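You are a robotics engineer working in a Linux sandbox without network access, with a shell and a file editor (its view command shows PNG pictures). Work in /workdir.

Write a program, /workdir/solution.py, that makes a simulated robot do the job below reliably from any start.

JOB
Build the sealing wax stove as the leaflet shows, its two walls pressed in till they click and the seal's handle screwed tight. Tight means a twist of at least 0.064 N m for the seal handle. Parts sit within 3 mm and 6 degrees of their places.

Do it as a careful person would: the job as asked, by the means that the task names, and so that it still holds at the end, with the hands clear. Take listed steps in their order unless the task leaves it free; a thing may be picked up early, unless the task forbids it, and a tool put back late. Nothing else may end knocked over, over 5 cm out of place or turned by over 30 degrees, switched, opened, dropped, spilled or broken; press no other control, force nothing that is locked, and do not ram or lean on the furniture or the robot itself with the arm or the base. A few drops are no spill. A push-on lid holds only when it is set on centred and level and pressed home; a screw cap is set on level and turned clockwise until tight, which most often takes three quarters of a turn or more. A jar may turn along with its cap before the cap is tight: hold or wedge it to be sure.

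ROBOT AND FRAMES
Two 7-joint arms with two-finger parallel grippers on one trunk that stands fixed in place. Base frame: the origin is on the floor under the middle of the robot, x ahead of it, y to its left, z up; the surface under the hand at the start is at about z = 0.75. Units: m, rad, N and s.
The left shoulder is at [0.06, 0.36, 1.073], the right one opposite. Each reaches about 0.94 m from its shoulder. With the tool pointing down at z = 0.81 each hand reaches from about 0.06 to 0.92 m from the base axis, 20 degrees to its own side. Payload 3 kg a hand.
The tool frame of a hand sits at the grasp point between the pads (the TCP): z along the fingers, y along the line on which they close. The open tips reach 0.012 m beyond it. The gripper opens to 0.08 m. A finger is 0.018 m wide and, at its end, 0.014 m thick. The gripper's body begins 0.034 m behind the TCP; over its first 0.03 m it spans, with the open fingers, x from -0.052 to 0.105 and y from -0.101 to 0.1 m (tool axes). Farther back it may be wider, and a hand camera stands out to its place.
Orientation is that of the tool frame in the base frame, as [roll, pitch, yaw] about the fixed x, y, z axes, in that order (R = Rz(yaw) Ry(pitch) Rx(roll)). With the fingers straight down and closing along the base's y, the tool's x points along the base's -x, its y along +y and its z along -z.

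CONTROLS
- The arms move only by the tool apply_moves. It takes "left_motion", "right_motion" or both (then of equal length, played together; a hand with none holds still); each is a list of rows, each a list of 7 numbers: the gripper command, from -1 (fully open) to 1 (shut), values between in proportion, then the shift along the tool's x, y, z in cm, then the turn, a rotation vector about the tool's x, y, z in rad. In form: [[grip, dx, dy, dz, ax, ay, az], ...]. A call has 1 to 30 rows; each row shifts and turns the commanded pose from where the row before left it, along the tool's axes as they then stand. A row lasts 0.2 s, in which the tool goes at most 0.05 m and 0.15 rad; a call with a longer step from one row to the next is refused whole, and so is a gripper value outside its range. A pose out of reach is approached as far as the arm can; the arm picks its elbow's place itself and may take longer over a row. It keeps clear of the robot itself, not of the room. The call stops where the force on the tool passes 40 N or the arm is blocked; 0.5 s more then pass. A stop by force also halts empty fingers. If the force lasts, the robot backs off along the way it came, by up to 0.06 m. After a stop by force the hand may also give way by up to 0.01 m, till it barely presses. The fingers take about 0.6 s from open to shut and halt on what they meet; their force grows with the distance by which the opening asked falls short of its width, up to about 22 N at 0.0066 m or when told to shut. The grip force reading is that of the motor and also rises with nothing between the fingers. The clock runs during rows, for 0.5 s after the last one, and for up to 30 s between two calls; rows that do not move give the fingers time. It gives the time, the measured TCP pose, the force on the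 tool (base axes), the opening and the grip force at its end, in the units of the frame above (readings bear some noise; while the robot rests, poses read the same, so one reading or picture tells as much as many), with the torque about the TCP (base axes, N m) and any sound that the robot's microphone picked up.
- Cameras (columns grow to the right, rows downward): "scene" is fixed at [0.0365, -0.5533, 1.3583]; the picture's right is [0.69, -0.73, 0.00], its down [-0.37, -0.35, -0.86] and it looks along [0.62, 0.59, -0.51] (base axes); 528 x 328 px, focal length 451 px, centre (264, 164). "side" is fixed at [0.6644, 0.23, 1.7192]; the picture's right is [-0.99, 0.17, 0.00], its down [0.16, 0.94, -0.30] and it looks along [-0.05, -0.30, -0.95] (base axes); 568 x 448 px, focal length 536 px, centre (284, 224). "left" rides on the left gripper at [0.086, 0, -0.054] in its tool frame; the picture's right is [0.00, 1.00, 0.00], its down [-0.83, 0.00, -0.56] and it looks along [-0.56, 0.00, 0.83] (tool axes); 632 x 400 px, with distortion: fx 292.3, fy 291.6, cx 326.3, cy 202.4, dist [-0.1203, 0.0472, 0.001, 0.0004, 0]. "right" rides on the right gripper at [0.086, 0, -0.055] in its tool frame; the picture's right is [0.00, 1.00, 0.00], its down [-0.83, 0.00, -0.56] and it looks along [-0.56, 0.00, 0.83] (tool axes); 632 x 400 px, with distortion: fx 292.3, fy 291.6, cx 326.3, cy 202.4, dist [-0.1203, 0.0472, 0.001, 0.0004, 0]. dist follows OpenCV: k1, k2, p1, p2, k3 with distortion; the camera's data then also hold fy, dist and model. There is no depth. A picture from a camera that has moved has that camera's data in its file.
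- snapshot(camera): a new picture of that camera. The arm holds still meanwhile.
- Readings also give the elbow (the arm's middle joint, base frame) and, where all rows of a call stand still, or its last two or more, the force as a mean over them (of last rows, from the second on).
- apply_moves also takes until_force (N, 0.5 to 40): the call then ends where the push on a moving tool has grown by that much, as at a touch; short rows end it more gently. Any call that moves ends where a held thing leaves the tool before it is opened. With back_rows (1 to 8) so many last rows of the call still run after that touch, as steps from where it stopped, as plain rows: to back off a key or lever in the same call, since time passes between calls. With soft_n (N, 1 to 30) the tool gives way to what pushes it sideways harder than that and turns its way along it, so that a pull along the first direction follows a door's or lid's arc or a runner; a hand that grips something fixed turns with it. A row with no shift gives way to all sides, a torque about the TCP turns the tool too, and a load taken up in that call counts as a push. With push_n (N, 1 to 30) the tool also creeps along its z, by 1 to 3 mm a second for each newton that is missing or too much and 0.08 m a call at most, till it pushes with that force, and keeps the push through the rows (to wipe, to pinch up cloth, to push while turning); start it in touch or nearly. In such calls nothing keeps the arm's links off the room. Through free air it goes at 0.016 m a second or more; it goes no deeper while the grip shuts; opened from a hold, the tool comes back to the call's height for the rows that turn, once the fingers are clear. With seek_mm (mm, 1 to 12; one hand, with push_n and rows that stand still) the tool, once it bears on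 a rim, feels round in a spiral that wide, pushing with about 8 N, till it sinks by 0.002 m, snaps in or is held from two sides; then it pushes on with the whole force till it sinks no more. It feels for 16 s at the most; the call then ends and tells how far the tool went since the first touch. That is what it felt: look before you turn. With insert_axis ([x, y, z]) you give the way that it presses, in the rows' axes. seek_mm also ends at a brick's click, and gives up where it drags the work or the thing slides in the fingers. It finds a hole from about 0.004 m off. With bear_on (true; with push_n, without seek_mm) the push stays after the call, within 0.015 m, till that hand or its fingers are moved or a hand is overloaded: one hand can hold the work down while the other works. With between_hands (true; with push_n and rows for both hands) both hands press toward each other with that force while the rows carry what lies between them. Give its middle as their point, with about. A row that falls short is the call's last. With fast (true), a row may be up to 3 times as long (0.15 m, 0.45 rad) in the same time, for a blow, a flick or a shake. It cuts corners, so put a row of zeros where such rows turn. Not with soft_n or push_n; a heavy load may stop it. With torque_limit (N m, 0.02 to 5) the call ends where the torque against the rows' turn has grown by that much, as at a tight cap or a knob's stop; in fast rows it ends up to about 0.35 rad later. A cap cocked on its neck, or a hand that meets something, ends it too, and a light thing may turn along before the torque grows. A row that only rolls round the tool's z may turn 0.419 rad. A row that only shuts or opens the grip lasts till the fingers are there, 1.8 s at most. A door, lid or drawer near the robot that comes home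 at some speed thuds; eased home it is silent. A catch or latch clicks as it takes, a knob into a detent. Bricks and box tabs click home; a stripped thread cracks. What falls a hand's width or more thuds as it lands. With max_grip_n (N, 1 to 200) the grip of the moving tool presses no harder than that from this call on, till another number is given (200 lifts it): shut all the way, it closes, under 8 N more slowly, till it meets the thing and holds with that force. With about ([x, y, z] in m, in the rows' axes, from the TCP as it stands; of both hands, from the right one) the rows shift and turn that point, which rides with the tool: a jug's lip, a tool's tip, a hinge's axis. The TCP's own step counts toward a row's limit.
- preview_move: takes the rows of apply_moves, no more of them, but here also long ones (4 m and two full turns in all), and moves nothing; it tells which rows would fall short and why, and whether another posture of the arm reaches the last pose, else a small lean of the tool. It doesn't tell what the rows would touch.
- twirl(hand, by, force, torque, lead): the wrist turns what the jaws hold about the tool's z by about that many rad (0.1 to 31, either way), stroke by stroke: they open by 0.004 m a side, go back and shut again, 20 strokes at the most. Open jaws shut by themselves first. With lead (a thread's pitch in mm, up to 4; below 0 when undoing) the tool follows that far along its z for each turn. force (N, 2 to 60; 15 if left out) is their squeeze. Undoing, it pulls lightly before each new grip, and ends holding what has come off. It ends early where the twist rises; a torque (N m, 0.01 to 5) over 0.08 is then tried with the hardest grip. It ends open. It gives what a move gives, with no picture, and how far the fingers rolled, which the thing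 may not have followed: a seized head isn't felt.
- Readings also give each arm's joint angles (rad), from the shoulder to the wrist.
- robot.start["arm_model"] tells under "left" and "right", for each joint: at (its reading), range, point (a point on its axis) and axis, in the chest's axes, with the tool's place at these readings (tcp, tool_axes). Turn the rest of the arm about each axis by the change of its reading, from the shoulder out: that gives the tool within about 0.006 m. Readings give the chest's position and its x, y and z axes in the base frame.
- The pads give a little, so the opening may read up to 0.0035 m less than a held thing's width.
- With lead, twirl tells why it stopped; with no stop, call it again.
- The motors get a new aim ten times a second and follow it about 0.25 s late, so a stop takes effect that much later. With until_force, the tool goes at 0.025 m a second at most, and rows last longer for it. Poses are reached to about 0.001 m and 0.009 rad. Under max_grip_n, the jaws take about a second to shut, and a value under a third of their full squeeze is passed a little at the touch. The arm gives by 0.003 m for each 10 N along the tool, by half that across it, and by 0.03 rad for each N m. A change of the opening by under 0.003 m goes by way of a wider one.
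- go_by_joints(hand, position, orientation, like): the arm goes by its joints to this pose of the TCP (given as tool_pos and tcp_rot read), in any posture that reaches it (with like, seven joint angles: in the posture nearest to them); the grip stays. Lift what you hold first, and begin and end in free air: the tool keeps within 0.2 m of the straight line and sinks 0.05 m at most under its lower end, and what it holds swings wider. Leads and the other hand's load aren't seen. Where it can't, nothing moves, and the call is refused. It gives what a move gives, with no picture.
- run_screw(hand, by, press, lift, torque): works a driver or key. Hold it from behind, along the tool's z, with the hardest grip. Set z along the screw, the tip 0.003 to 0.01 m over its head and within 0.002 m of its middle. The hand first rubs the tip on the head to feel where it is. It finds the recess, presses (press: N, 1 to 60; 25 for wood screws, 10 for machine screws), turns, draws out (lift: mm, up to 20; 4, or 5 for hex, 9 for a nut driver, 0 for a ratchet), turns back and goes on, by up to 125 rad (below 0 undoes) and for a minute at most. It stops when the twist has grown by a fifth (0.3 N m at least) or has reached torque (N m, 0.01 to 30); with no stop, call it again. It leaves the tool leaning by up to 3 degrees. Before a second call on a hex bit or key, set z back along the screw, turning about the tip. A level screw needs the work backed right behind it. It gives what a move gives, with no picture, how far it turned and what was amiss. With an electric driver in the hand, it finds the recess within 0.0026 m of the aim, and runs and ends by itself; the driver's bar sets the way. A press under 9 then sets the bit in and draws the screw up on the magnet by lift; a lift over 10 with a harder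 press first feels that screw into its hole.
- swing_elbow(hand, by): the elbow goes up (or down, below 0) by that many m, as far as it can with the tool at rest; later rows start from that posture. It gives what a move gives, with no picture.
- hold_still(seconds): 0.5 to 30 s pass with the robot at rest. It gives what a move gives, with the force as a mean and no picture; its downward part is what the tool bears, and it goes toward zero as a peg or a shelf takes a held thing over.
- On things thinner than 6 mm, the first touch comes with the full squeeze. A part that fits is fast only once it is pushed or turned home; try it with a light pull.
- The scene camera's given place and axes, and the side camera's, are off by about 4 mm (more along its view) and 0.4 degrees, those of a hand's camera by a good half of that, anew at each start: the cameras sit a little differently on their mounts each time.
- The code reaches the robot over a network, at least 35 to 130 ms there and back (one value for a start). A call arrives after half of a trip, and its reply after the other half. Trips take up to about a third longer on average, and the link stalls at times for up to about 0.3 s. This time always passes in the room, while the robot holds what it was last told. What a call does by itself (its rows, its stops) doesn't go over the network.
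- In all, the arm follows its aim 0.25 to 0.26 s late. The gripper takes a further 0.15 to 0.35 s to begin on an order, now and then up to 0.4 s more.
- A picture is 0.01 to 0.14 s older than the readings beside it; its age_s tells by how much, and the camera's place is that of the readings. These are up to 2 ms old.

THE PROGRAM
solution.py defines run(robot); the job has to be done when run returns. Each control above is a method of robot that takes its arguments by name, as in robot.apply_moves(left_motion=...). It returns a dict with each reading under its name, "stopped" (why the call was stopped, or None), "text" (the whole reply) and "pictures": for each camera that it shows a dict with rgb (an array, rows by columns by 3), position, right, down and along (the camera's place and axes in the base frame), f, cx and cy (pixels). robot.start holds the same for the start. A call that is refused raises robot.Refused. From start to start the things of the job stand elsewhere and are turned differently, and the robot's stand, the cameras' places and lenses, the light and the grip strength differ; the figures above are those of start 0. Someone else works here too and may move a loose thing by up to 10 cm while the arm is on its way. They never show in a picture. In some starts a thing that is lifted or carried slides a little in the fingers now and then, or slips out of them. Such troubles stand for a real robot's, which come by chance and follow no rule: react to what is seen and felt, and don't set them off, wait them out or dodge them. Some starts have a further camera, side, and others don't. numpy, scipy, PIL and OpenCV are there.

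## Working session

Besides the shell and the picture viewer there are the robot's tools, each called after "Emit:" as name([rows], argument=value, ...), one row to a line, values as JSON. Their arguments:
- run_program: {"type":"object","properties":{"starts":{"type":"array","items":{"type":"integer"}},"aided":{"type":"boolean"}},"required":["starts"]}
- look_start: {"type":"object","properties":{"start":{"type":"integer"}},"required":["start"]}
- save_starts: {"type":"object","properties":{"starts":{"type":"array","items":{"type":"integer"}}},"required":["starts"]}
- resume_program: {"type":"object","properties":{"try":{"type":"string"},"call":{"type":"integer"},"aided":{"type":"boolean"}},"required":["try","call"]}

Start 0 reads:
clock: 0.0
left_tool_pos: [0.484, 0.1709, 1.0309]
left_tcp_rot: [3.141, 0.0, -3.141]
left_force: [-0.3, 0.8, -0.7]
left_torque: [-0.01, -0.01, 0.0]
left_gripper_width: 0.0801
left_gripper_force: 0.1
left_joint angles: [0.298, -0.202, 0.119, 2.405, 0.03, 0.937, 0.396]
left_elbow: [0.0713, 0.3451, 1.3983]
right_tool_pos: [0.5186, -0.2273, 1.0326]
right_tcp_rot: [-3.141, 0.0, -3.141]
right_force: [0.2, 0.3, 0.1]
right_torque: [0.02, -0.02, -0.01]
right_gripper_width: 0.0801
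right_gripper_force: 0.0
right_joint angles: [0.182, -0.164, 0.099, 2.361, 0.019, 0.944, 0.267]
right_elbow: [0.0875, -0.3459, 1.3971]
chest position: [-0.0001, 0.0001, 1.0731]
chest axes: [[1.0, 0.0, 0.0], [0.0, 1.0, 0.0], [0.0, 0.0, 1.0]]
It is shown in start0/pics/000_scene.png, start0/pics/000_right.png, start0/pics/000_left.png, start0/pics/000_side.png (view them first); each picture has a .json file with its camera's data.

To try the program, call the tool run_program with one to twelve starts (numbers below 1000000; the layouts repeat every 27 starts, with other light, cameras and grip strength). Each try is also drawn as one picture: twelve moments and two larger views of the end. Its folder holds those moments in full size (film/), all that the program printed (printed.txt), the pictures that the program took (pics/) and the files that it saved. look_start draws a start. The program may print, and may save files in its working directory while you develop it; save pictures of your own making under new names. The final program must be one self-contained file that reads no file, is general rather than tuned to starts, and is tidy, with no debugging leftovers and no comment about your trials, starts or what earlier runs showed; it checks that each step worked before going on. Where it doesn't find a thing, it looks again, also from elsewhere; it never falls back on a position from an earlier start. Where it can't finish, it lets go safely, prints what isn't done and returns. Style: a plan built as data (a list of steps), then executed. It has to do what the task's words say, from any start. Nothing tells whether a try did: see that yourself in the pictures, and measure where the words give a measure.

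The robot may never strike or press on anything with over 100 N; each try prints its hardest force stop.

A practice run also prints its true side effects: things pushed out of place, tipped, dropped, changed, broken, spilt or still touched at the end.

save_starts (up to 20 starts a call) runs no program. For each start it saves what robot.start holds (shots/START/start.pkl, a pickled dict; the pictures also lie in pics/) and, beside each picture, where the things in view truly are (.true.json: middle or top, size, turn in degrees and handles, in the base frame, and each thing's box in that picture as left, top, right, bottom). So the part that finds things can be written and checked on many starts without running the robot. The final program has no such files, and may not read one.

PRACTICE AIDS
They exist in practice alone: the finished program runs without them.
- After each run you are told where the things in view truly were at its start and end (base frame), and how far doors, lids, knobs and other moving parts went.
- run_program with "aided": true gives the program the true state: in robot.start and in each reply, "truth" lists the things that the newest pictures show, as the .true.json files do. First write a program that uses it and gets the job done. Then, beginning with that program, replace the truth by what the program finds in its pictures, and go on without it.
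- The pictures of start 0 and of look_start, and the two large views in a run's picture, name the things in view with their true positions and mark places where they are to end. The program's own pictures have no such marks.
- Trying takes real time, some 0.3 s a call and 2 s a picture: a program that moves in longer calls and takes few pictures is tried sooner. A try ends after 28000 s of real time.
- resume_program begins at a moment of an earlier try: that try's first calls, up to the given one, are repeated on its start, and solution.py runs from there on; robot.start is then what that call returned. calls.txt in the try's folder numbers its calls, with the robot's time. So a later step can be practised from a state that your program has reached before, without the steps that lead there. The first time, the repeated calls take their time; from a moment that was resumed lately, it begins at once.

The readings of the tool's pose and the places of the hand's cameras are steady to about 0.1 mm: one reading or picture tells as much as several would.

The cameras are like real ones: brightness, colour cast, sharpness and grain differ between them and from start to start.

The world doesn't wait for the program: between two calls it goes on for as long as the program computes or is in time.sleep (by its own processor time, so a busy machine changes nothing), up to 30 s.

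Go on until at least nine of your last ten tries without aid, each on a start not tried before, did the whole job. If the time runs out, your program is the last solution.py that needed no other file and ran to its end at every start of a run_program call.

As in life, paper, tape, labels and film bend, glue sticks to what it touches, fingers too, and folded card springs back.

```bash
cd /workdir; ls -laR . | head -60; nproc; python3 -V; pip list 2>/dev/null | head -50
```

```text
.:
total 16
drwxr-xr-x  4 agent agent 4096 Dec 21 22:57 .
drwxr-xr-x 22 root  root  4096 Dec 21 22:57 ..
drwxr-xr-x  2 agent agent 4096 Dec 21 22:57 pics
drwxr-xr-x  3 agent agent 4096 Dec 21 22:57 start0

./pics:
total 8
drwxr-xr-x 2 agent agent 4096 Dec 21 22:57 .
drwxr-xr-x 4 agent agent 4096 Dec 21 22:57 ..

./start0:
total 12
drwxr-xr-x 3 agent agent 4096 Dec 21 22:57 .
drwxr-xr-x 4 agent agent 4096 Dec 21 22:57 ..
drwxr-xr-x 2 agent agent 4096 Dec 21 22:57 pics

./start0/pics:
total 1308
drwxr-xr-x 2 agent agent   4096 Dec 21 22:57 .
drwxr-xr-x 3 agent agent   4096 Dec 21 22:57 ..
-rw-r--r-- 1 agent agent    273 Jan  1  1970 000_left.json
-rw-r--r-- 1 agent agent 319088 Jan  1  1970 000_left.png
-rw-r--r-- 1 agent agent    273 Jan  1  1970 000_right.json
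-rw-r--r-- 1 agent agent 319445 Jan  1  1970 000_right.png
-rw-r--r-- 1 agent agent    196 Jan  1  1970 000_scene.json
-rw-r--r-- 1 agent agent 263095 Jan  1  1970 000_scene.png
-rw-r--r-- 1 agent agent    193 Jan  1  1970 000_side.json
-rw-r--r-- 1 agent agent 407490 Jan  1  1970 000_side.png
2
Python 3.13.15
```

View /workdir/start0/pics/000_scene.png

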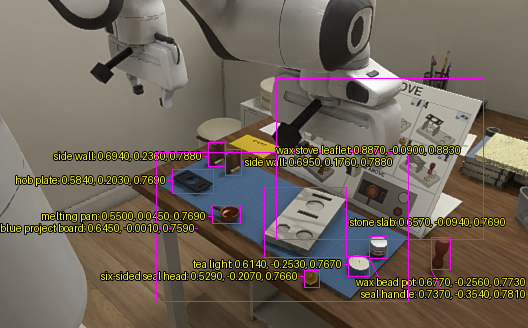

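View /workdir/start0/pics/000_right.png

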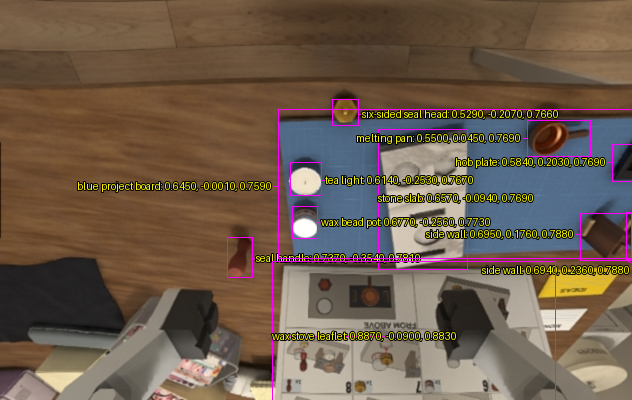

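View /workdir/start0/pics/000_left.png

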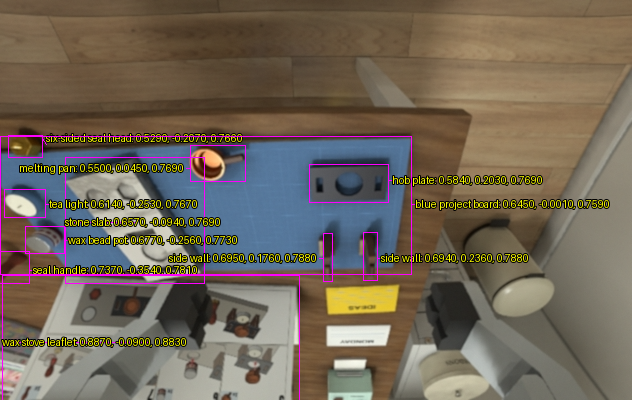

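View /workdir/start0/pics/000_side.png

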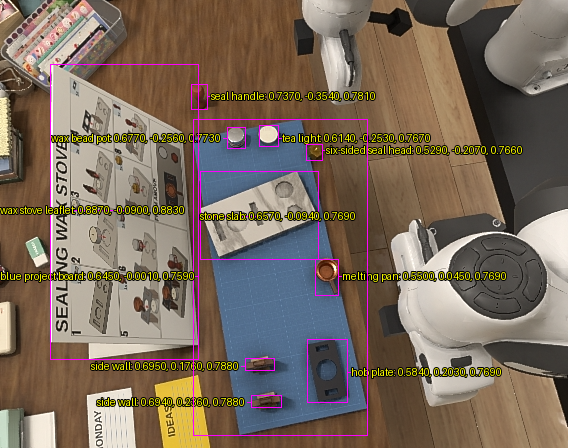

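```bash
cd /workdir; for f in start0/pics/*.json; do echo $f; cat $f; echo; done; python3 -c "
import numpy, scipy, cv2, PIL; print(numpy.__version__, scipy.__version__, cv2.__version__, PIL.__version__)"; python3 -c "import matplotlib" ; free -g
```

```text
start0/pics/000_left.json
{"position": [0.3978, 0.1716, 1.0863], "right": [-0.0003, 1.0, 0.0015], "down": [0.8273, -0.0006, 0.5618], "along": [0.5618, 0.0014, -0.8273], "f": 292.3, "cx": 326.3, "cy": 202.4, "fy": 291.6, "dist": [-0.1203, 0.0472, 0.001, 0.0004, 0], "model": "radial", "age_s": 0.029}
start0/pics/000_right.json
{"position": [0.4333, -0.227, 1.0868], "right": [-0.0007, 1.0, 0.0011], "down": [0.8274, -0.0001, 0.5615], "along": [0.5615, 0.0013, -0.8274], "f": 292.3, "cx": 326.3, "cy": 202.4, "fy": 291.6, "dist": [-0.1203, 0.0472, 0.001, 0.0004, 0], "model": "radial", "age_s": 0.036}
start0/pics/000_scene.json
{"position": [0.0365, -0.5533, 1.3583], "right": [0.6878, -0.7259, 0.0], "down": [-0.3725, -0.353, -0.8583], "along": [0.623, 0.5903, -0.5132], "f": 450.6, "cx": 264.0, "cy": 164.0, "age_s": 0.05}
start0/pics/000_side.json
{"position": [0.6644, 0.23, 1.7192], "right": [-0.9858, 0.1679, 0.0], "down": [0.16, 0.9397, -0.3023], "along": [-0.0508, -0.298, -0.9532], "f": 535.5, "cx": 284.0, "cy": 224.0, "age_s": 0.048}
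2.3.5 1.16.1 4.12.0 12.3.0
               total        used        free      shared  buff/cache   available
Mem:               3           0           3           0           0           3
Swap:              0           0           0Traceback (most recent call last):
  File "<string>", line 1, in <module>
    import matplotlib
ModuleNotFoundError: No module named 'matplotlib'
```

Emit:
save_starts(starts=[0,1,2,3,4,5,6,7,8,9,10,11,12,13])

```text
shots/0: start.pkl, pics/000_scene.true.json, pics/000_right.true.json, pics/000_left.true.json, pics/000_side.true.json
shots/1: start.pkl, pics/000_scene.true.json, pics/000_right.true.json, pics/000_left.true.json, pics/000_side.true.json
shots/2: start.pkl, pics/000_scene.true.json, pics/000_right.true.json, pics/000_left.true.json, pics/000_side.true.json
shots/3: start.pkl, pics/000_scene.true.json, pics/000_right.true.json, pics/000_left.true.json, pics/000_side.true.json
shots/4: start.pkl, pics/000_scene.true.json, pics/000_right.true.json, pics/000_left.true.json, pics/000_side.true.json
shots/5: start.pkl, pics/000_scene.true.json, pics/000_right.true.json, pics/000_left.true.json, pics/000_side.true.json
shots/6: start.pkl, pics/000_scene.true.json, pics/000_right.true.json, pics/000_left.true.json, pics/000_side.true.json
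shots/7: start.pkl, pics/000_scene.true.json, pics/000_right.true.json, pics/000_left.true.json, pics/000_side.true.json
shots/8: start.pkl, pics/000_scene.true.json, pics/000_right.true.json, pics/000_left.true.json, pics/000_side.true.json
shots/9: start.pkl, pics/000_scene.true.json, pics/000_right.true.json, pics/000_left.true.json, pics/000_side.true.json
shots/10: start.pkl, pics/000_scene.true.json, pics/000_right.true.json, pics/000_left.true.json, pics/000_side.true.json
shots/11: start.pkl, pics/000_scene.true.json, pics/000_right.true.json, pics/000_left.true.json, pics/000_side.true.json
shots/12: start.pkl, pics/000_scene.true.json, pics/000_right.true.json, pics/000_left.true.json, pics/000_side.true.json
shots/13: start.pkl, pics/000_scene.true.json, pics/000_right.true.json, pics/000_left.true.json, pics/000_side.true.json
```

```bash
cd /workdir; ls -R shots/0; python3 -c "
import pickle, json
s=pickle.load(open('shots/0/start.pkl','rb'))
for k,v in s.items():
    if k=='pictures':
        for c,p in v.items(): print(c,{a:(b if a!='rgb' else b.shape) for a,b in p.items()})
    else: print(k,':',v)
"; for f in shots/0/pics/*true.json; do echo $f; cat $f; echo; done
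```

```text
shots/0:
pics
start.pkl

shots/0/pics:
000_left.json
000_left.png
000_left.true.json
000_right.json
000_right.png
000_right.true.json
000_scene.json
000_scene.png
000_scene.true.json
000_side.json
000_side.png
000_side.true.json
stopped : None
text : clock: 0.0
left_tool_pos: [0.484, 0.1709, 1.0309]
left_tcp_rot: [3.141, 0.0, -3.141]
left_force: [-0.3, 0.8, -0.7]
left_torque: [-0.01, -0.01, 0.0]
left_gripper_width: 0.0801
left_gripper_force: 0.1
left_joint angles: [0.298, -0.202, 0.119, 2.405, 0.03, 0.937, 0.396]
left_elbow: [0.0713, 0.3451, 1.3983]
right_tool_pos: [0.5186, -0.2273, 1.0326]
right_tcp_rot: [-3.141, 0.0, -3.141]
right_force: [0.2, 0.3, 0.1]
right_torque: [0.02, -0.02, -0.01]
right_gripper_width: 0.0801
right_gripper_force: 0.0
right_joint angles: [0.182, -0.164, 0.099, 2.361, 0.019, 0.944, 0.267]
right_elbow: [0.0875, -0.3459, 1.3971]
chest position: [-0.0001, 0.0001, 1.0731]
chest axes: [[1.0, 0.0, 0.0], [0.0, 1.0, 0.0], [0.0, 0.0, 1.0]]
clock : 0.0
left_tool_pos : [0.484, 0.1709, 1.0309]
left_tcp_rot : [3.141, 0.0, -3.141]
left_force : [-0.3, 0.8, -0.7]
left_torque : [-0.01, -0.01, 0.0]
left_gripper_width : 0.0801
left_gripper_force : 0.1
left_joint angles : [0.298, -0.202, 0.119, 2.405, 0.03, 0.937, 0.396]
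left_elbow : [0.0713, 0.3451, 1.3983]
right_tool_pos : [0.5186, -0.2273, 1.0326]
right_tcp_rot : [-3.141, 0.0, -3.141]
right_force : [0.2, 0.3, 0.1]
right_torque : [0.02, -0.02, -0.01]
right_gripper_width : 0.0801
right_gripper_force : 0.0
right_joint angles : [0.182, -0.164, 0.099, 2.361, 0.019, 0.944, 0.267]
right_elbow : [0.0875, -0.3459, 1.3971]
chest position : [-0.0001, 0.0001, 1.0731]
chest axes : [[1.0, 0.0, 0.0], [0.0, 1.0, 0.0], [0.0, 0.0, 1.0]]
scene {'position': array([ 0.0365, -0.5533,  1.3583]), 'right': array([ 0.6878, -0.7259,  0.    ]), 'down': array([-0.3725, -0.353 , -0.8583]), 'along': array([ 0.623 ,  0.5903, -0.5132]), 'f': 450.6, 'cx': 264.0, 'cy': 164.0, 'age_s': 0.05, 'rgb': (328, 528, 3)}
right {'position': array([ 0.4333, -0.227 ,  1.0868]), 'right': array([-7.0e-04,  1.0e+00,  1.1e-03]), 'down': array([ 8.274e-01, -1.000e-04,  5.615e-01]), 'along': array([ 0.5615,  0.0013, -0.8274]), 'f': 292.3, 'cx': 326.3, 'cy': 202.4, 'fy': 291.6, 'dist': array([-0.1203,  0.0472,  0.001 ,  0.0004,  0.    ]), 'model': 'radial', 'age_s': 0.036, 'rgb': (400, 632, 3)}
left {'position': array([0.3978, 0.1716, 1.0863]), 'right': array([-3.0e-04,  1.0e+00,  1.5e-03]), 'down': array([ 8.273e-01, -6.000e-04,  5.618e-01]), 'along': array([ 0.5618,  0.0014, -0.8273]), 'f': 292.3, 'cx': 326.3, 'cy': 202.4, 'fy': 291.6, 'dist': array([-0.1203,  0.0472,  0.001 ,  0.0004,  0.    ]), 'model': 'radial', 'age_s': 0.029, 'rgb': (400, 632, 3)}
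side {'position': array([0.6644, 0.23  , 1.7192]), 'right': array([-0.9858,  0.1679,  0.    ]), 'down': array([ 0.16  ,  0.9397, -0.3023]), 'along': array([-0.0508, -0.298 , -0.9532]), 'f': 535.5, 'cx': 284.0, 'cy': 224.0, 'age_s': 0.048, 'rgb': (448, 568, 3)}
arm_model : {'left': {'at': [0.29828, -0.20193, 0.11868, 2.40576, 0.02932, 0.93637, 0.39689], 'range': [[-2.86234, 2.86234], [-1.72788, 1.72788], [-2.86234, 2.86234], [0.10472, 3.03687], [-2.86234, 2.86234], [-0.57596, 3.12414], [-3.64774, 2.07694]], 'point': [[0.06, 0.36, 0.0], [0.06, 0.36, 0.0], [-0.0006, 0.3786, 0.3096], [0.0733, 0.3457, 0.326], [0.4026, 0.2049, 0.1649], [0.4026, 0.2049, 0.1649], [0.4838, 0.1709, 0.0579]], 'axis': [[0.0, 0.0, -1.0], [0.2939, 0.9558, 0.0], [0.1917, -0.0589, -0.9797], [0.4027, 0.915, 0.0237], [-0.7428, 0.3115, 0.5926], [0.3868, 0.9222, 0.0001], [-0.0001, -0.0001, 1.0]], 'slides': [False, False, False, False, False, False, False], 'tcp': [0.4838, 0.1709, -0.0421], 'tool_axes': [[-1.0, 0.0003, -0.0001], [0.0003, 1.0, 0.0001], [0.0001, 0.0001, -1.0]]}, 'right': {'at': [0.18082, -0.16406, 0.09879, 2.36091, 0.0199, 0.94405, 0.26669], 'range': [[-2.86234, 2.86234], [-1.72788, 1.72788], [-2.86234, 2.86234], [0.10472, 3.03687], [-2.86234, 2.86234], [-0.57596, 3.12414], [-3.64774, 2.07694]], 'point': [[0.06, -0.36, 0.0], [0.06, -0.36, 0.0], [0.0092, -0.3693, 0.3118], [0.0874, -0.3467, 0.3252], [0.4337, -0.2504, 0.1667], [0.4337, -0.2504, 0.1667], [0.5186, -0.2273, 0.0597]], 'axis': [[0.0, 0.0, 1.0], [-0.1799, 0.9837, 0.0], [-0.1607, -0.0294, 0.9866], [-0.2747, 0.9614, -0.0161], [0.7813, 0.2134, -0.5866], [-0.2635, 0.9647, 0.0], [0.0, 0.0, -1.0]], 'slides': [False, False, False, False, False, False, False], 'tcp': [0.5186, -0.2273, -0.0403], 'tool_axes': [[-1.0, 0.0, 0.0], [0.0, 1.0, 0.0],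 [0.0, 0.0, -1.0]]}}
shots/0/pics/000_left.true.json
{"time_s": 0.0, "things": [{"name": "stone slab", "centre": [0.657, -0.094, 0.769], "size": [0.196, 0.1, 0.02], "yaw": -167.0, "tilt": 0, "foot_top_z": [0.759, 0.778], "box": [65, 157, 204, 283]}, {"name": "tea light", "centre": [0.614, -0.253, 0.767], "size": [0.038, 0.038, 0.016], "yaw": 112.0, "tilt": 0, "foot_top_z": [0.759, 0.775], "box": [4, 189, 45, 217]}, {"name": "hob plate", "centre": [0.584, 0.203, 0.769], "size": [0.096, 0.05, 0.004], "yaw": -88.0, "tilt": 0, "foot_top_z": [0.767, 0.771], "box": [309, 164, 388, 202]}, {"name": "melting pan", "centre": [0.55, 0.045, 0.769], "size": [0.041, 0.067, 0.021], "yaw": -169.0, "tilt": 0, "foot_top_z": [0.759, 0.78], "box": [190, 145, 245, 181]}, {"name": "wax bead pot", "centre": [0.677, -0.256, 0.773], "size": [0.032, 0.032, 0.029], "yaw": -41.0, "tilt": 0, "foot_top_z": [0.759, 0.788], "box": [25, 226, 64, 253]}, {"name": "six-sided seal head", "centre": [0.529, -0.207, 0.766], "size": [0.029, 0.025, 0.023], "yaw": -144.0, "tilt": 29, "foot_top_z": [0.746, 0.785], "box": [8, 135, 42, 157]}, {"name": "side wall", "centre": [0.694, 0.236, 0.788], "size": [0.01, 0.046, 0.058], "yaw": -88.0, "tilt": 0, "foot_top_z": [0.759, 0.817], "box": [363, 232, 377, 280]}, {"name": "side wall", "centre": [0.695, 0.176, 0.788], "size": [0.01, 0.046, 0.058], "yaw": -88.0, "tilt": 0, "foot_top_z": [0.759, 0.817], "box": [323, 233, 332, 281]}, {"name": "seal handle", "centre": [0.737, -0.354, 0.781], "size": [0.025, 0.025, 0.062], "yaw": -7.0, "tilt": 0, "foot_top_z": [0.75, 0.812], "box": [-1, 251, 29, 283]}, {"name": "blue project board", "centre": [0.645, -0.001, 0.759], "size": [0.56, 0.22, 0.019], "yaw": -88.0, "tilt": 0, "foot_top_z": [0.75, 0.769], "box": [0, 136, 411, 274]},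 {"name": "wax stove leaflet", "centre": [0.887, -0.09, 0.883], "size": [0.42, 0.193, 0.265], "yaw": -92.0, "tilt": 0, "foot_top_z": [0.75, 1.015], "box": [2, 275, 299, 412]}]}
shots/0/pics/000_right.true.json
{"time_s": 0.0, "things": [{"name": "stone slab", "centre": [0.657, -0.094, 0.769], "size": [0.196, 0.1, 0.02], "yaw": -167.0, "tilt": 0, "foot_top_z": [0.759, 0.778], "box": [378, 129, 467, 269]}, {"name": "tea light", "centre": [0.614, -0.253, 0.767], "size": [0.038, 0.038, 0.016], "yaw": 112.0, "tilt": 0, "foot_top_z": [0.759, 0.775], "box": [290, 162, 321, 195]}, {"name": "hob plate", "centre": [0.584, 0.203, 0.769], "size": [0.096, 0.05, 0.004], "yaw": -88.0, "tilt": 0, "foot_top_z": [0.767, 0.771], "box": [612, 144, 654, 181]}, {"name": "melting pan", "centre": [0.55, 0.045, 0.769], "size": [0.041, 0.067, 0.021], "yaw": -169.0, "tilt": 0, "foot_top_z": [0.759, 0.78], "box": [527, 120, 590, 156]}, {"name": "wax bead pot", "centre": [0.677, -0.256, 0.773], "size": [0.032, 0.032, 0.029], "yaw": -41.0, "tilt": 0, "foot_top_z": [0.759, 0.788], "box": [292, 206, 317, 238]}, {"name": "six-sided seal head", "centre": [0.529, -0.207, 0.766], "size": [0.029, 0.025, 0.023], "yaw": -144.0, "tilt": 29, "foot_top_z": [0.746, 0.785], "box": [332, 99, 358, 125]}, {"name": "side wall", "centre": [0.694, 0.236, 0.788], "size": [0.01, 0.046, 0.058], "yaw": -88.0, "tilt": 0, "foot_top_z": [0.759, 0.817], "box": [626, 212, 654, 259]}, {"name": "side wall", "centre": [0.695, 0.176, 0.788], "size": [0.01, 0.046, 0.058], "yaw": -88.0, "tilt": 0, "foot_top_z": [0.759, 0.817], "box": [580, 213, 631, 260]}, {"name": "seal handle", "centre": [0.737, -0.354, 0.781], "size": [0.025, 0.025, 0.062], "yaw": -7.0, "tilt": 0, "foot_top_z": [0.75, 0.812], "box": [227, 237, 252, 277]}, {"name":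 "blue project board", "centre": [0.645, -0.001, 0.759], "size": [0.56, 0.22, 0.019], "yaw": -88.0, "tilt": 0, "foot_top_z": [0.75, 0.769], "box": [278, 109, 654, 258]}, {"name": "wax stove leaflet", "centre": [0.887, -0.09, 0.883], "size": [0.42, 0.193, 0.265], "yaw": -92.0, "tilt": 0, "foot_top_z": [0.75, 1.015], "box": [272, 261, 555, 411]}]}
shots/0/pics/000_scene.true.json
{"time_s": 0.0, "things": [{"name": "stone slab", "centre": [0.657, -0.094, 0.769], "size": [0.196, 0.1, 0.02], "yaw": -167.0, "tilt": 0, "foot_top_z": [0.759, 0.778], "box": [264, 187, 346, 257]}, {"name": "tea light", "centre": [0.614, -0.253, 0.767], "size": [0.038, 0.038, 0.016], "yaw": 112.0, "tilt": 0, "foot_top_z": [0.759, 0.775], "box": [348, 256, 369, 276]}, {"name": "hob plate", "centre": [0.584, 0.203, 0.769], "size": [0.096, 0.05, 0.004], "yaw": -88.0, "tilt": 0, "foot_top_z": [0.767, 0.771], "box": [172, 169, 213, 193]}, {"name": "melting pan", "centre": [0.55, 0.045, 0.769], "size": [0.041, 0.067, 0.021], "yaw": -169.0, "tilt": 0, "foot_top_z": [0.759, 0.78], "box": [212, 205, 240, 223]}, {"name": "wax bead pot", "centre": [0.677, -0.256, 0.773], "size": [0.032, 0.032, 0.029], "yaw": -41.0, "tilt": 0, "foot_top_z": [0.759, 0.788], "box": [369, 236, 387, 258]}, {"name": "six-sided seal head", "centre": [0.529, -0.207, 0.766], "size": [0.029, 0.025, 0.023], "yaw": -144.0, "tilt": 29, "foot_top_z": [0.746, 0.785], "box": [304, 270, 319, 287]}, {"name": "side wall", "centre": [0.694, 0.236, 0.788], "size": [0.01, 0.046, 0.058], "yaw": -88.0, "tilt": 0, "foot_top_z": [0.759, 0.817], "box": [208, 142, 225, 166]}, {"name": "side wall", "centre": [0.695, 0.176, 0.788], "size": [0.01, 0.046, 0.058], "yaw": -88.0, "tilt": 0, "foot_top_z": [0.759, 0.817], "box": [225, 149, 241, 175]}, {"name":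 "seal handle", "centre": [0.737, -0.354, 0.781], "size": [0.025, 0.025, 0.062], "yaw": -7.0, "tilt": 0, "foot_top_z": [0.75, 0.812], "box": [431, 237, 450, 269]}, {"name": "blue project board", "centre": [0.645, -0.001, 0.759], "size": [0.56, 0.22, 0.019], "yaw": -88.0, "tilt": 0, "foot_top_z": [0.75, 0.769], "box": [156, 152, 408, 301]}, {"name": "wax stove leaflet", "centre": [0.887, -0.09, 0.883], "size": [0.42, 0.193, 0.265], "yaw": -92.0, "tilt": 0, "foot_top_z": [0.75, 1.015], "box": [276, 78, 483, 239]}]}
shots/0/pics/000_side.true.json
{"time_s": 0.0, "things": [{"name": "stone slab", "centre": [0.657, -0.094, 0.769], "size": [0.196, 0.1, 0.02], "yaw": -167.0, "tilt": 0, "foot_top_z": [0.759, 0.778], "box": [200, 171, 318, 259]}, {"name": "tea light", "centre": [0.614, -0.253, 0.767], "size": [0.038, 0.038, 0.016], "yaw": 112.0, "tilt": 0, "foot_top_z": [0.759, 0.775], "box": [259, 125, 278, 146]}, {"name": "hob plate", "centre": [0.584, 0.203, 0.769], "size": [0.096, 0.05, 0.004], "yaw": -88.0, "tilt": 0, "foot_top_z": [0.767, 0.771], "box": [307, 339, 347, 402]}, {"name": "melting pan", "centre": [0.55, 0.045, 0.769], "size": [0.041, 0.067, 0.021], "yaw": -169.0, "tilt": 0, "foot_top_z": [0.759, 0.78], "box": [315, 259, 338, 295]}, {"name": "wax bead pot", "centre": [0.677, -0.256, 0.773], "size": [0.032, 0.032, 0.029], "yaw": -41.0, "tilt": 0, "foot_top_z": [0.759, 0.788], "box": [227, 127, 245, 148]}, {"name": "six-sided seal head", "centre": [0.529, -0.207, 0.766], "size": [0.029, 0.025, 0.023], "yaw": -144.0, "tilt": 29, "foot_top_z": [0.746, 0.785], "box": [306, 144, 322, 160]}, {"name": "side wall", "centre": [0.694, 0.236, 0.788], "size": [0.01, 0.046, 0.058], "yaw": -88.0, "tilt": 0, "foot_top_z": [0.759, 0.817], "box": [251, 395, 281, 407]}, {"name":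 "side wall", "centre": [0.695, 0.176, 0.788], "size": [0.01, 0.046, 0.058], "yaw": -88.0, "tilt": 0, "foot_top_z": [0.759, 0.817], "box": [245, 358, 274, 370]}, {"name": "seal handle", "centre": [0.737, -0.354, 0.781], "size": [0.025, 0.025, 0.062], "yaw": -7.0, "tilt": 0, "foot_top_z": [0.75, 0.812], "box": [191, 84, 207, 109]}, {"name": "blue project board", "centre": [0.645, -0.001, 0.759], "size": [0.56, 0.22, 0.019], "yaw": -88.0, "tilt": 0, "foot_top_z": [0.75, 0.769], "box": [193, 119, 367, 435]}, {"name": "wax stove leaflet", "centre": [0.887, -0.09, 0.883], "size": [0.42, 0.193, 0.265], "yaw": -92.0, "tilt": 0, "foot_top_z": [0.75, 1.015], "box": [50, 64, 198, 359]}]}
```

Emit:
save_starts(starts=[14,15,16,17,18,19,20,21,22,23,24,25,26])

```text
shots/14: start.pkl, pics/000_scene.true.json, pics/000_right.true.json, pics/000_left.true.json, pics/000_side.true.json
shots/15: start.pkl, pics/000_scene.true.json, pics/000_right.true.json, pics/000_left.true.json, pics/000_side.true.json
shots/16: start.pkl, pics/000_scene.true.json, pics/000_right.true.json, pics/000_left.true.json, pics/000_side.true.json
shots/17: start.pkl, pics/000_scene.true.json, pics/000_right.true.json, pics/000_left.true.json, pics/000_side.true.json
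shots/18: start.pkl, pics/000_scene.true.json, pics/000_right.true.json, pics/000_left.true.json, pics/000_side.true.json
shots/19: start.pkl, pics/000_scene.true.json, pics/000_right.true.json, pics/000_left.true.json, pics/000_side.true.json
shots/20: start.pkl, pics/000_scene.true.json, pics/000_right.true.json, pics/000_left.true.json, pics/000_side.true.json
shots/21: start.pkl, pics/000_scene.true.json, pics/000_right.true.json, pics/000_left.true.json, pics/000_side.true.json
shots/22: start.pkl, pics/000_scene.true.json, pics/000_right.true.json, pics/000_left.true.json, pics/000_side.true.json
shots/23: start.pkl, pics/000_scene.true.json, pics/000_right.true.json, pics/000_left.true.json, pics/000_side.true.json
shots/24: start.pkl, pics/000_scene.true.json, pics/000_right.true.json, pics/000_left.true.json, pics/000_side.true.json
shots/25: start.pkl, pics/000_scene.true.json, pics/000_right.true.json, pics/000_left.true.json, pics/000_side.true.json
shots/26: start.pkl, pics/000_scene.true.json, pics/000_right.true.json, pics/000_left.true.json, pics/000_side.true.json
```

```bash
cd /workdir; python3 -c "
import json,glob,os
for s in range(14):
    th={}
    cams=[]
    for f in sorted(glob.glob(f'shots/{s}/pics/*true.json')):
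        cams.append(f.split('_')[-1].split('.')[0])
        for t in json.load(open(f))['things']:
            th[(t['name'],tuple(t['centre']))]=t
    print(s,cams)
    for k,t in sorted(th.items()): print('   ',t['name'],t['centre'],t['size'],t['yaw'],t['tilt'],t['foot_top_z'], {a:b for a,b in t.items() if a not in ('name','centre','size','yaw','tilt','foot_top_z','box')})
"
python3 -c "
from PIL import Image
im=Image.open('shots/0/pics/000_side.png'); im.crop((40,50,380,448)).resize((1360,1592),Image.LANCZOS).rotate(-90,expand=True).save('/tmp/a.png')"
```

```text
0 ['left', 'right', 'scene', 'side']
    blue project board [0.645, -0.001, 0.759] [0.56, 0.22, 0.019] -88.0 0 [0.75, 0.769] {}
    hob plate [0.584, 0.203, 0.769] [0.096, 0.05, 0.004] -88.0 0 [0.767, 0.771] {}
    melting pan [0.55, 0.045, 0.769] [0.041, 0.067, 0.021] -169.0 0 [0.759, 0.78] {}
    seal handle [0.737, -0.354, 0.781] [0.025, 0.025, 0.062] -7.0 0 [0.75, 0.812] {}
    side wall [0.694, 0.236, 0.788] [0.01, 0.046, 0.058] -88.0 0 [0.759, 0.817] {}
    side wall [0.695, 0.176, 0.788] [0.01, 0.046, 0.058] -88.0 0 [0.759, 0.817] {}
    six-sided seal head [0.529, -0.207, 0.766] [0.029, 0.025, 0.023] -144.0 29 [0.746, 0.785] {}
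    stone slab [0.657, -0.094, 0.769] [0.196, 0.1, 0.02] -167.0 0 [0.759, 0.778] {}
    tea light [0.614, -0.253, 0.767] [0.038, 0.038, 0.016] 112.0 0 [0.759, 0.775] {}
    wax bead pot [0.677, -0.256, 0.773] [0.032, 0.032, 0.029] -41.0 0 [0.759, 0.788] {}
    wax stove leaflet [0.887, -0.09, 0.883] [0.42, 0.193, 0.265] -92.0 0 [0.75, 1.015] {}
1 ['left', 'right', 'scene', 'side']
    blue project board [0.496, 0.091, 0.759] [0.56, 0.22, 0.019] -88.0 0 [0.75, 0.769] {}
    hob plate [0.434, 0.294, 0.769] [0.096, 0.05, 0.004] -88.0 0 [0.767, 0.771] {}
    index card [0.69, 0.34, 0.751] [0.127, 0.076, 0.002] -87.0 0 [0.749, 0.753] {}
    melting pan [0.579, 0.059, 0.769] [0.041, 0.067, 0.021] -120.0 0 [0.759, 0.78] {}
    seal handle [0.525, -0.117, 0.79] [0.025, 0.025, 0.062] 93.0 0 [0.759, 0.821] {}
    side wall [0.543, 0.327, 0.788] [0.01, 0.046, 0.058] -88.0 0 [0.759, 0.817] {}
    side wall [0.545, 0.267, 0.788] [0.01, 0.046, 0.058] -88.0 0 [0.759, 0.817] {}
    six-sided seal head [0.447, -0.228, 0.761] [0.029, 0.025, 0.023] 139.0 0 [0.75, 0.773] {}
    stone slab [0.457, 0.128, 0.769] [0.196, 0.1, 0.02] 94.0 0 [0.759, 0.778] {}
    tea light [0.377, -0.051, 0.763] [0.038, 0.038, 0.016] -170.0 17 [0.749, 0.777] {}
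    wax bead pot [0.498, -0.167, 0.773] [0.032, 0.032, 0.029] 170.0 0 [0.759, 0.788] {}
    wax stove leaflet [0.735, 0.06, 0.883] [0.42, 0.193, 0.265] -90.0 0 [0.75, 1.015] {}
2 ['left', 'right', 'scene', 'side']
    blue project board [0.51, -0.114, 0.759] [0.56, 0.22, 0.019] -91.0 0 [0.75, 0.769] {}
    hob plate [0.456, 0.091, 0.769] [0.096, 0.05, 0.004] -91.0 0 [0.767, 0.771] {}
    index card [0.69, 0.14, 0.751] [0.127, 0.076, 0.002] -87.0 0 [0.749, 0.753] {}
    index card [0.81, 0.14, 0.751] [0.127, 0.076, 0.002] -90.0 0 [0.749, 0.753] {}
    melting pan [0.463, -0.369, 0.769] [0.041, 0.067, 0.021] 13.0 0 [0.759, 0.78] {}
    pond sticker pack [0.811, -0.579, 0.769] [0.15, 0.041, 0.001] -135.0 47 [0.753, 0.784] {}Traceback (most recent call last):
  File "<string>", line 11, in <module>
    for k,t in sorted(th.items()): print('   ',t['name'],t['centre'],t['size'],t['yaw'],t['tilt'],t['foot_top_z'], {a:b for a,b in t.items() if a not in ('name','centre','size','yaw','tilt','foot_top_z','box')})
                                                                     ~^^^^^^^^
KeyError: 'size'
```

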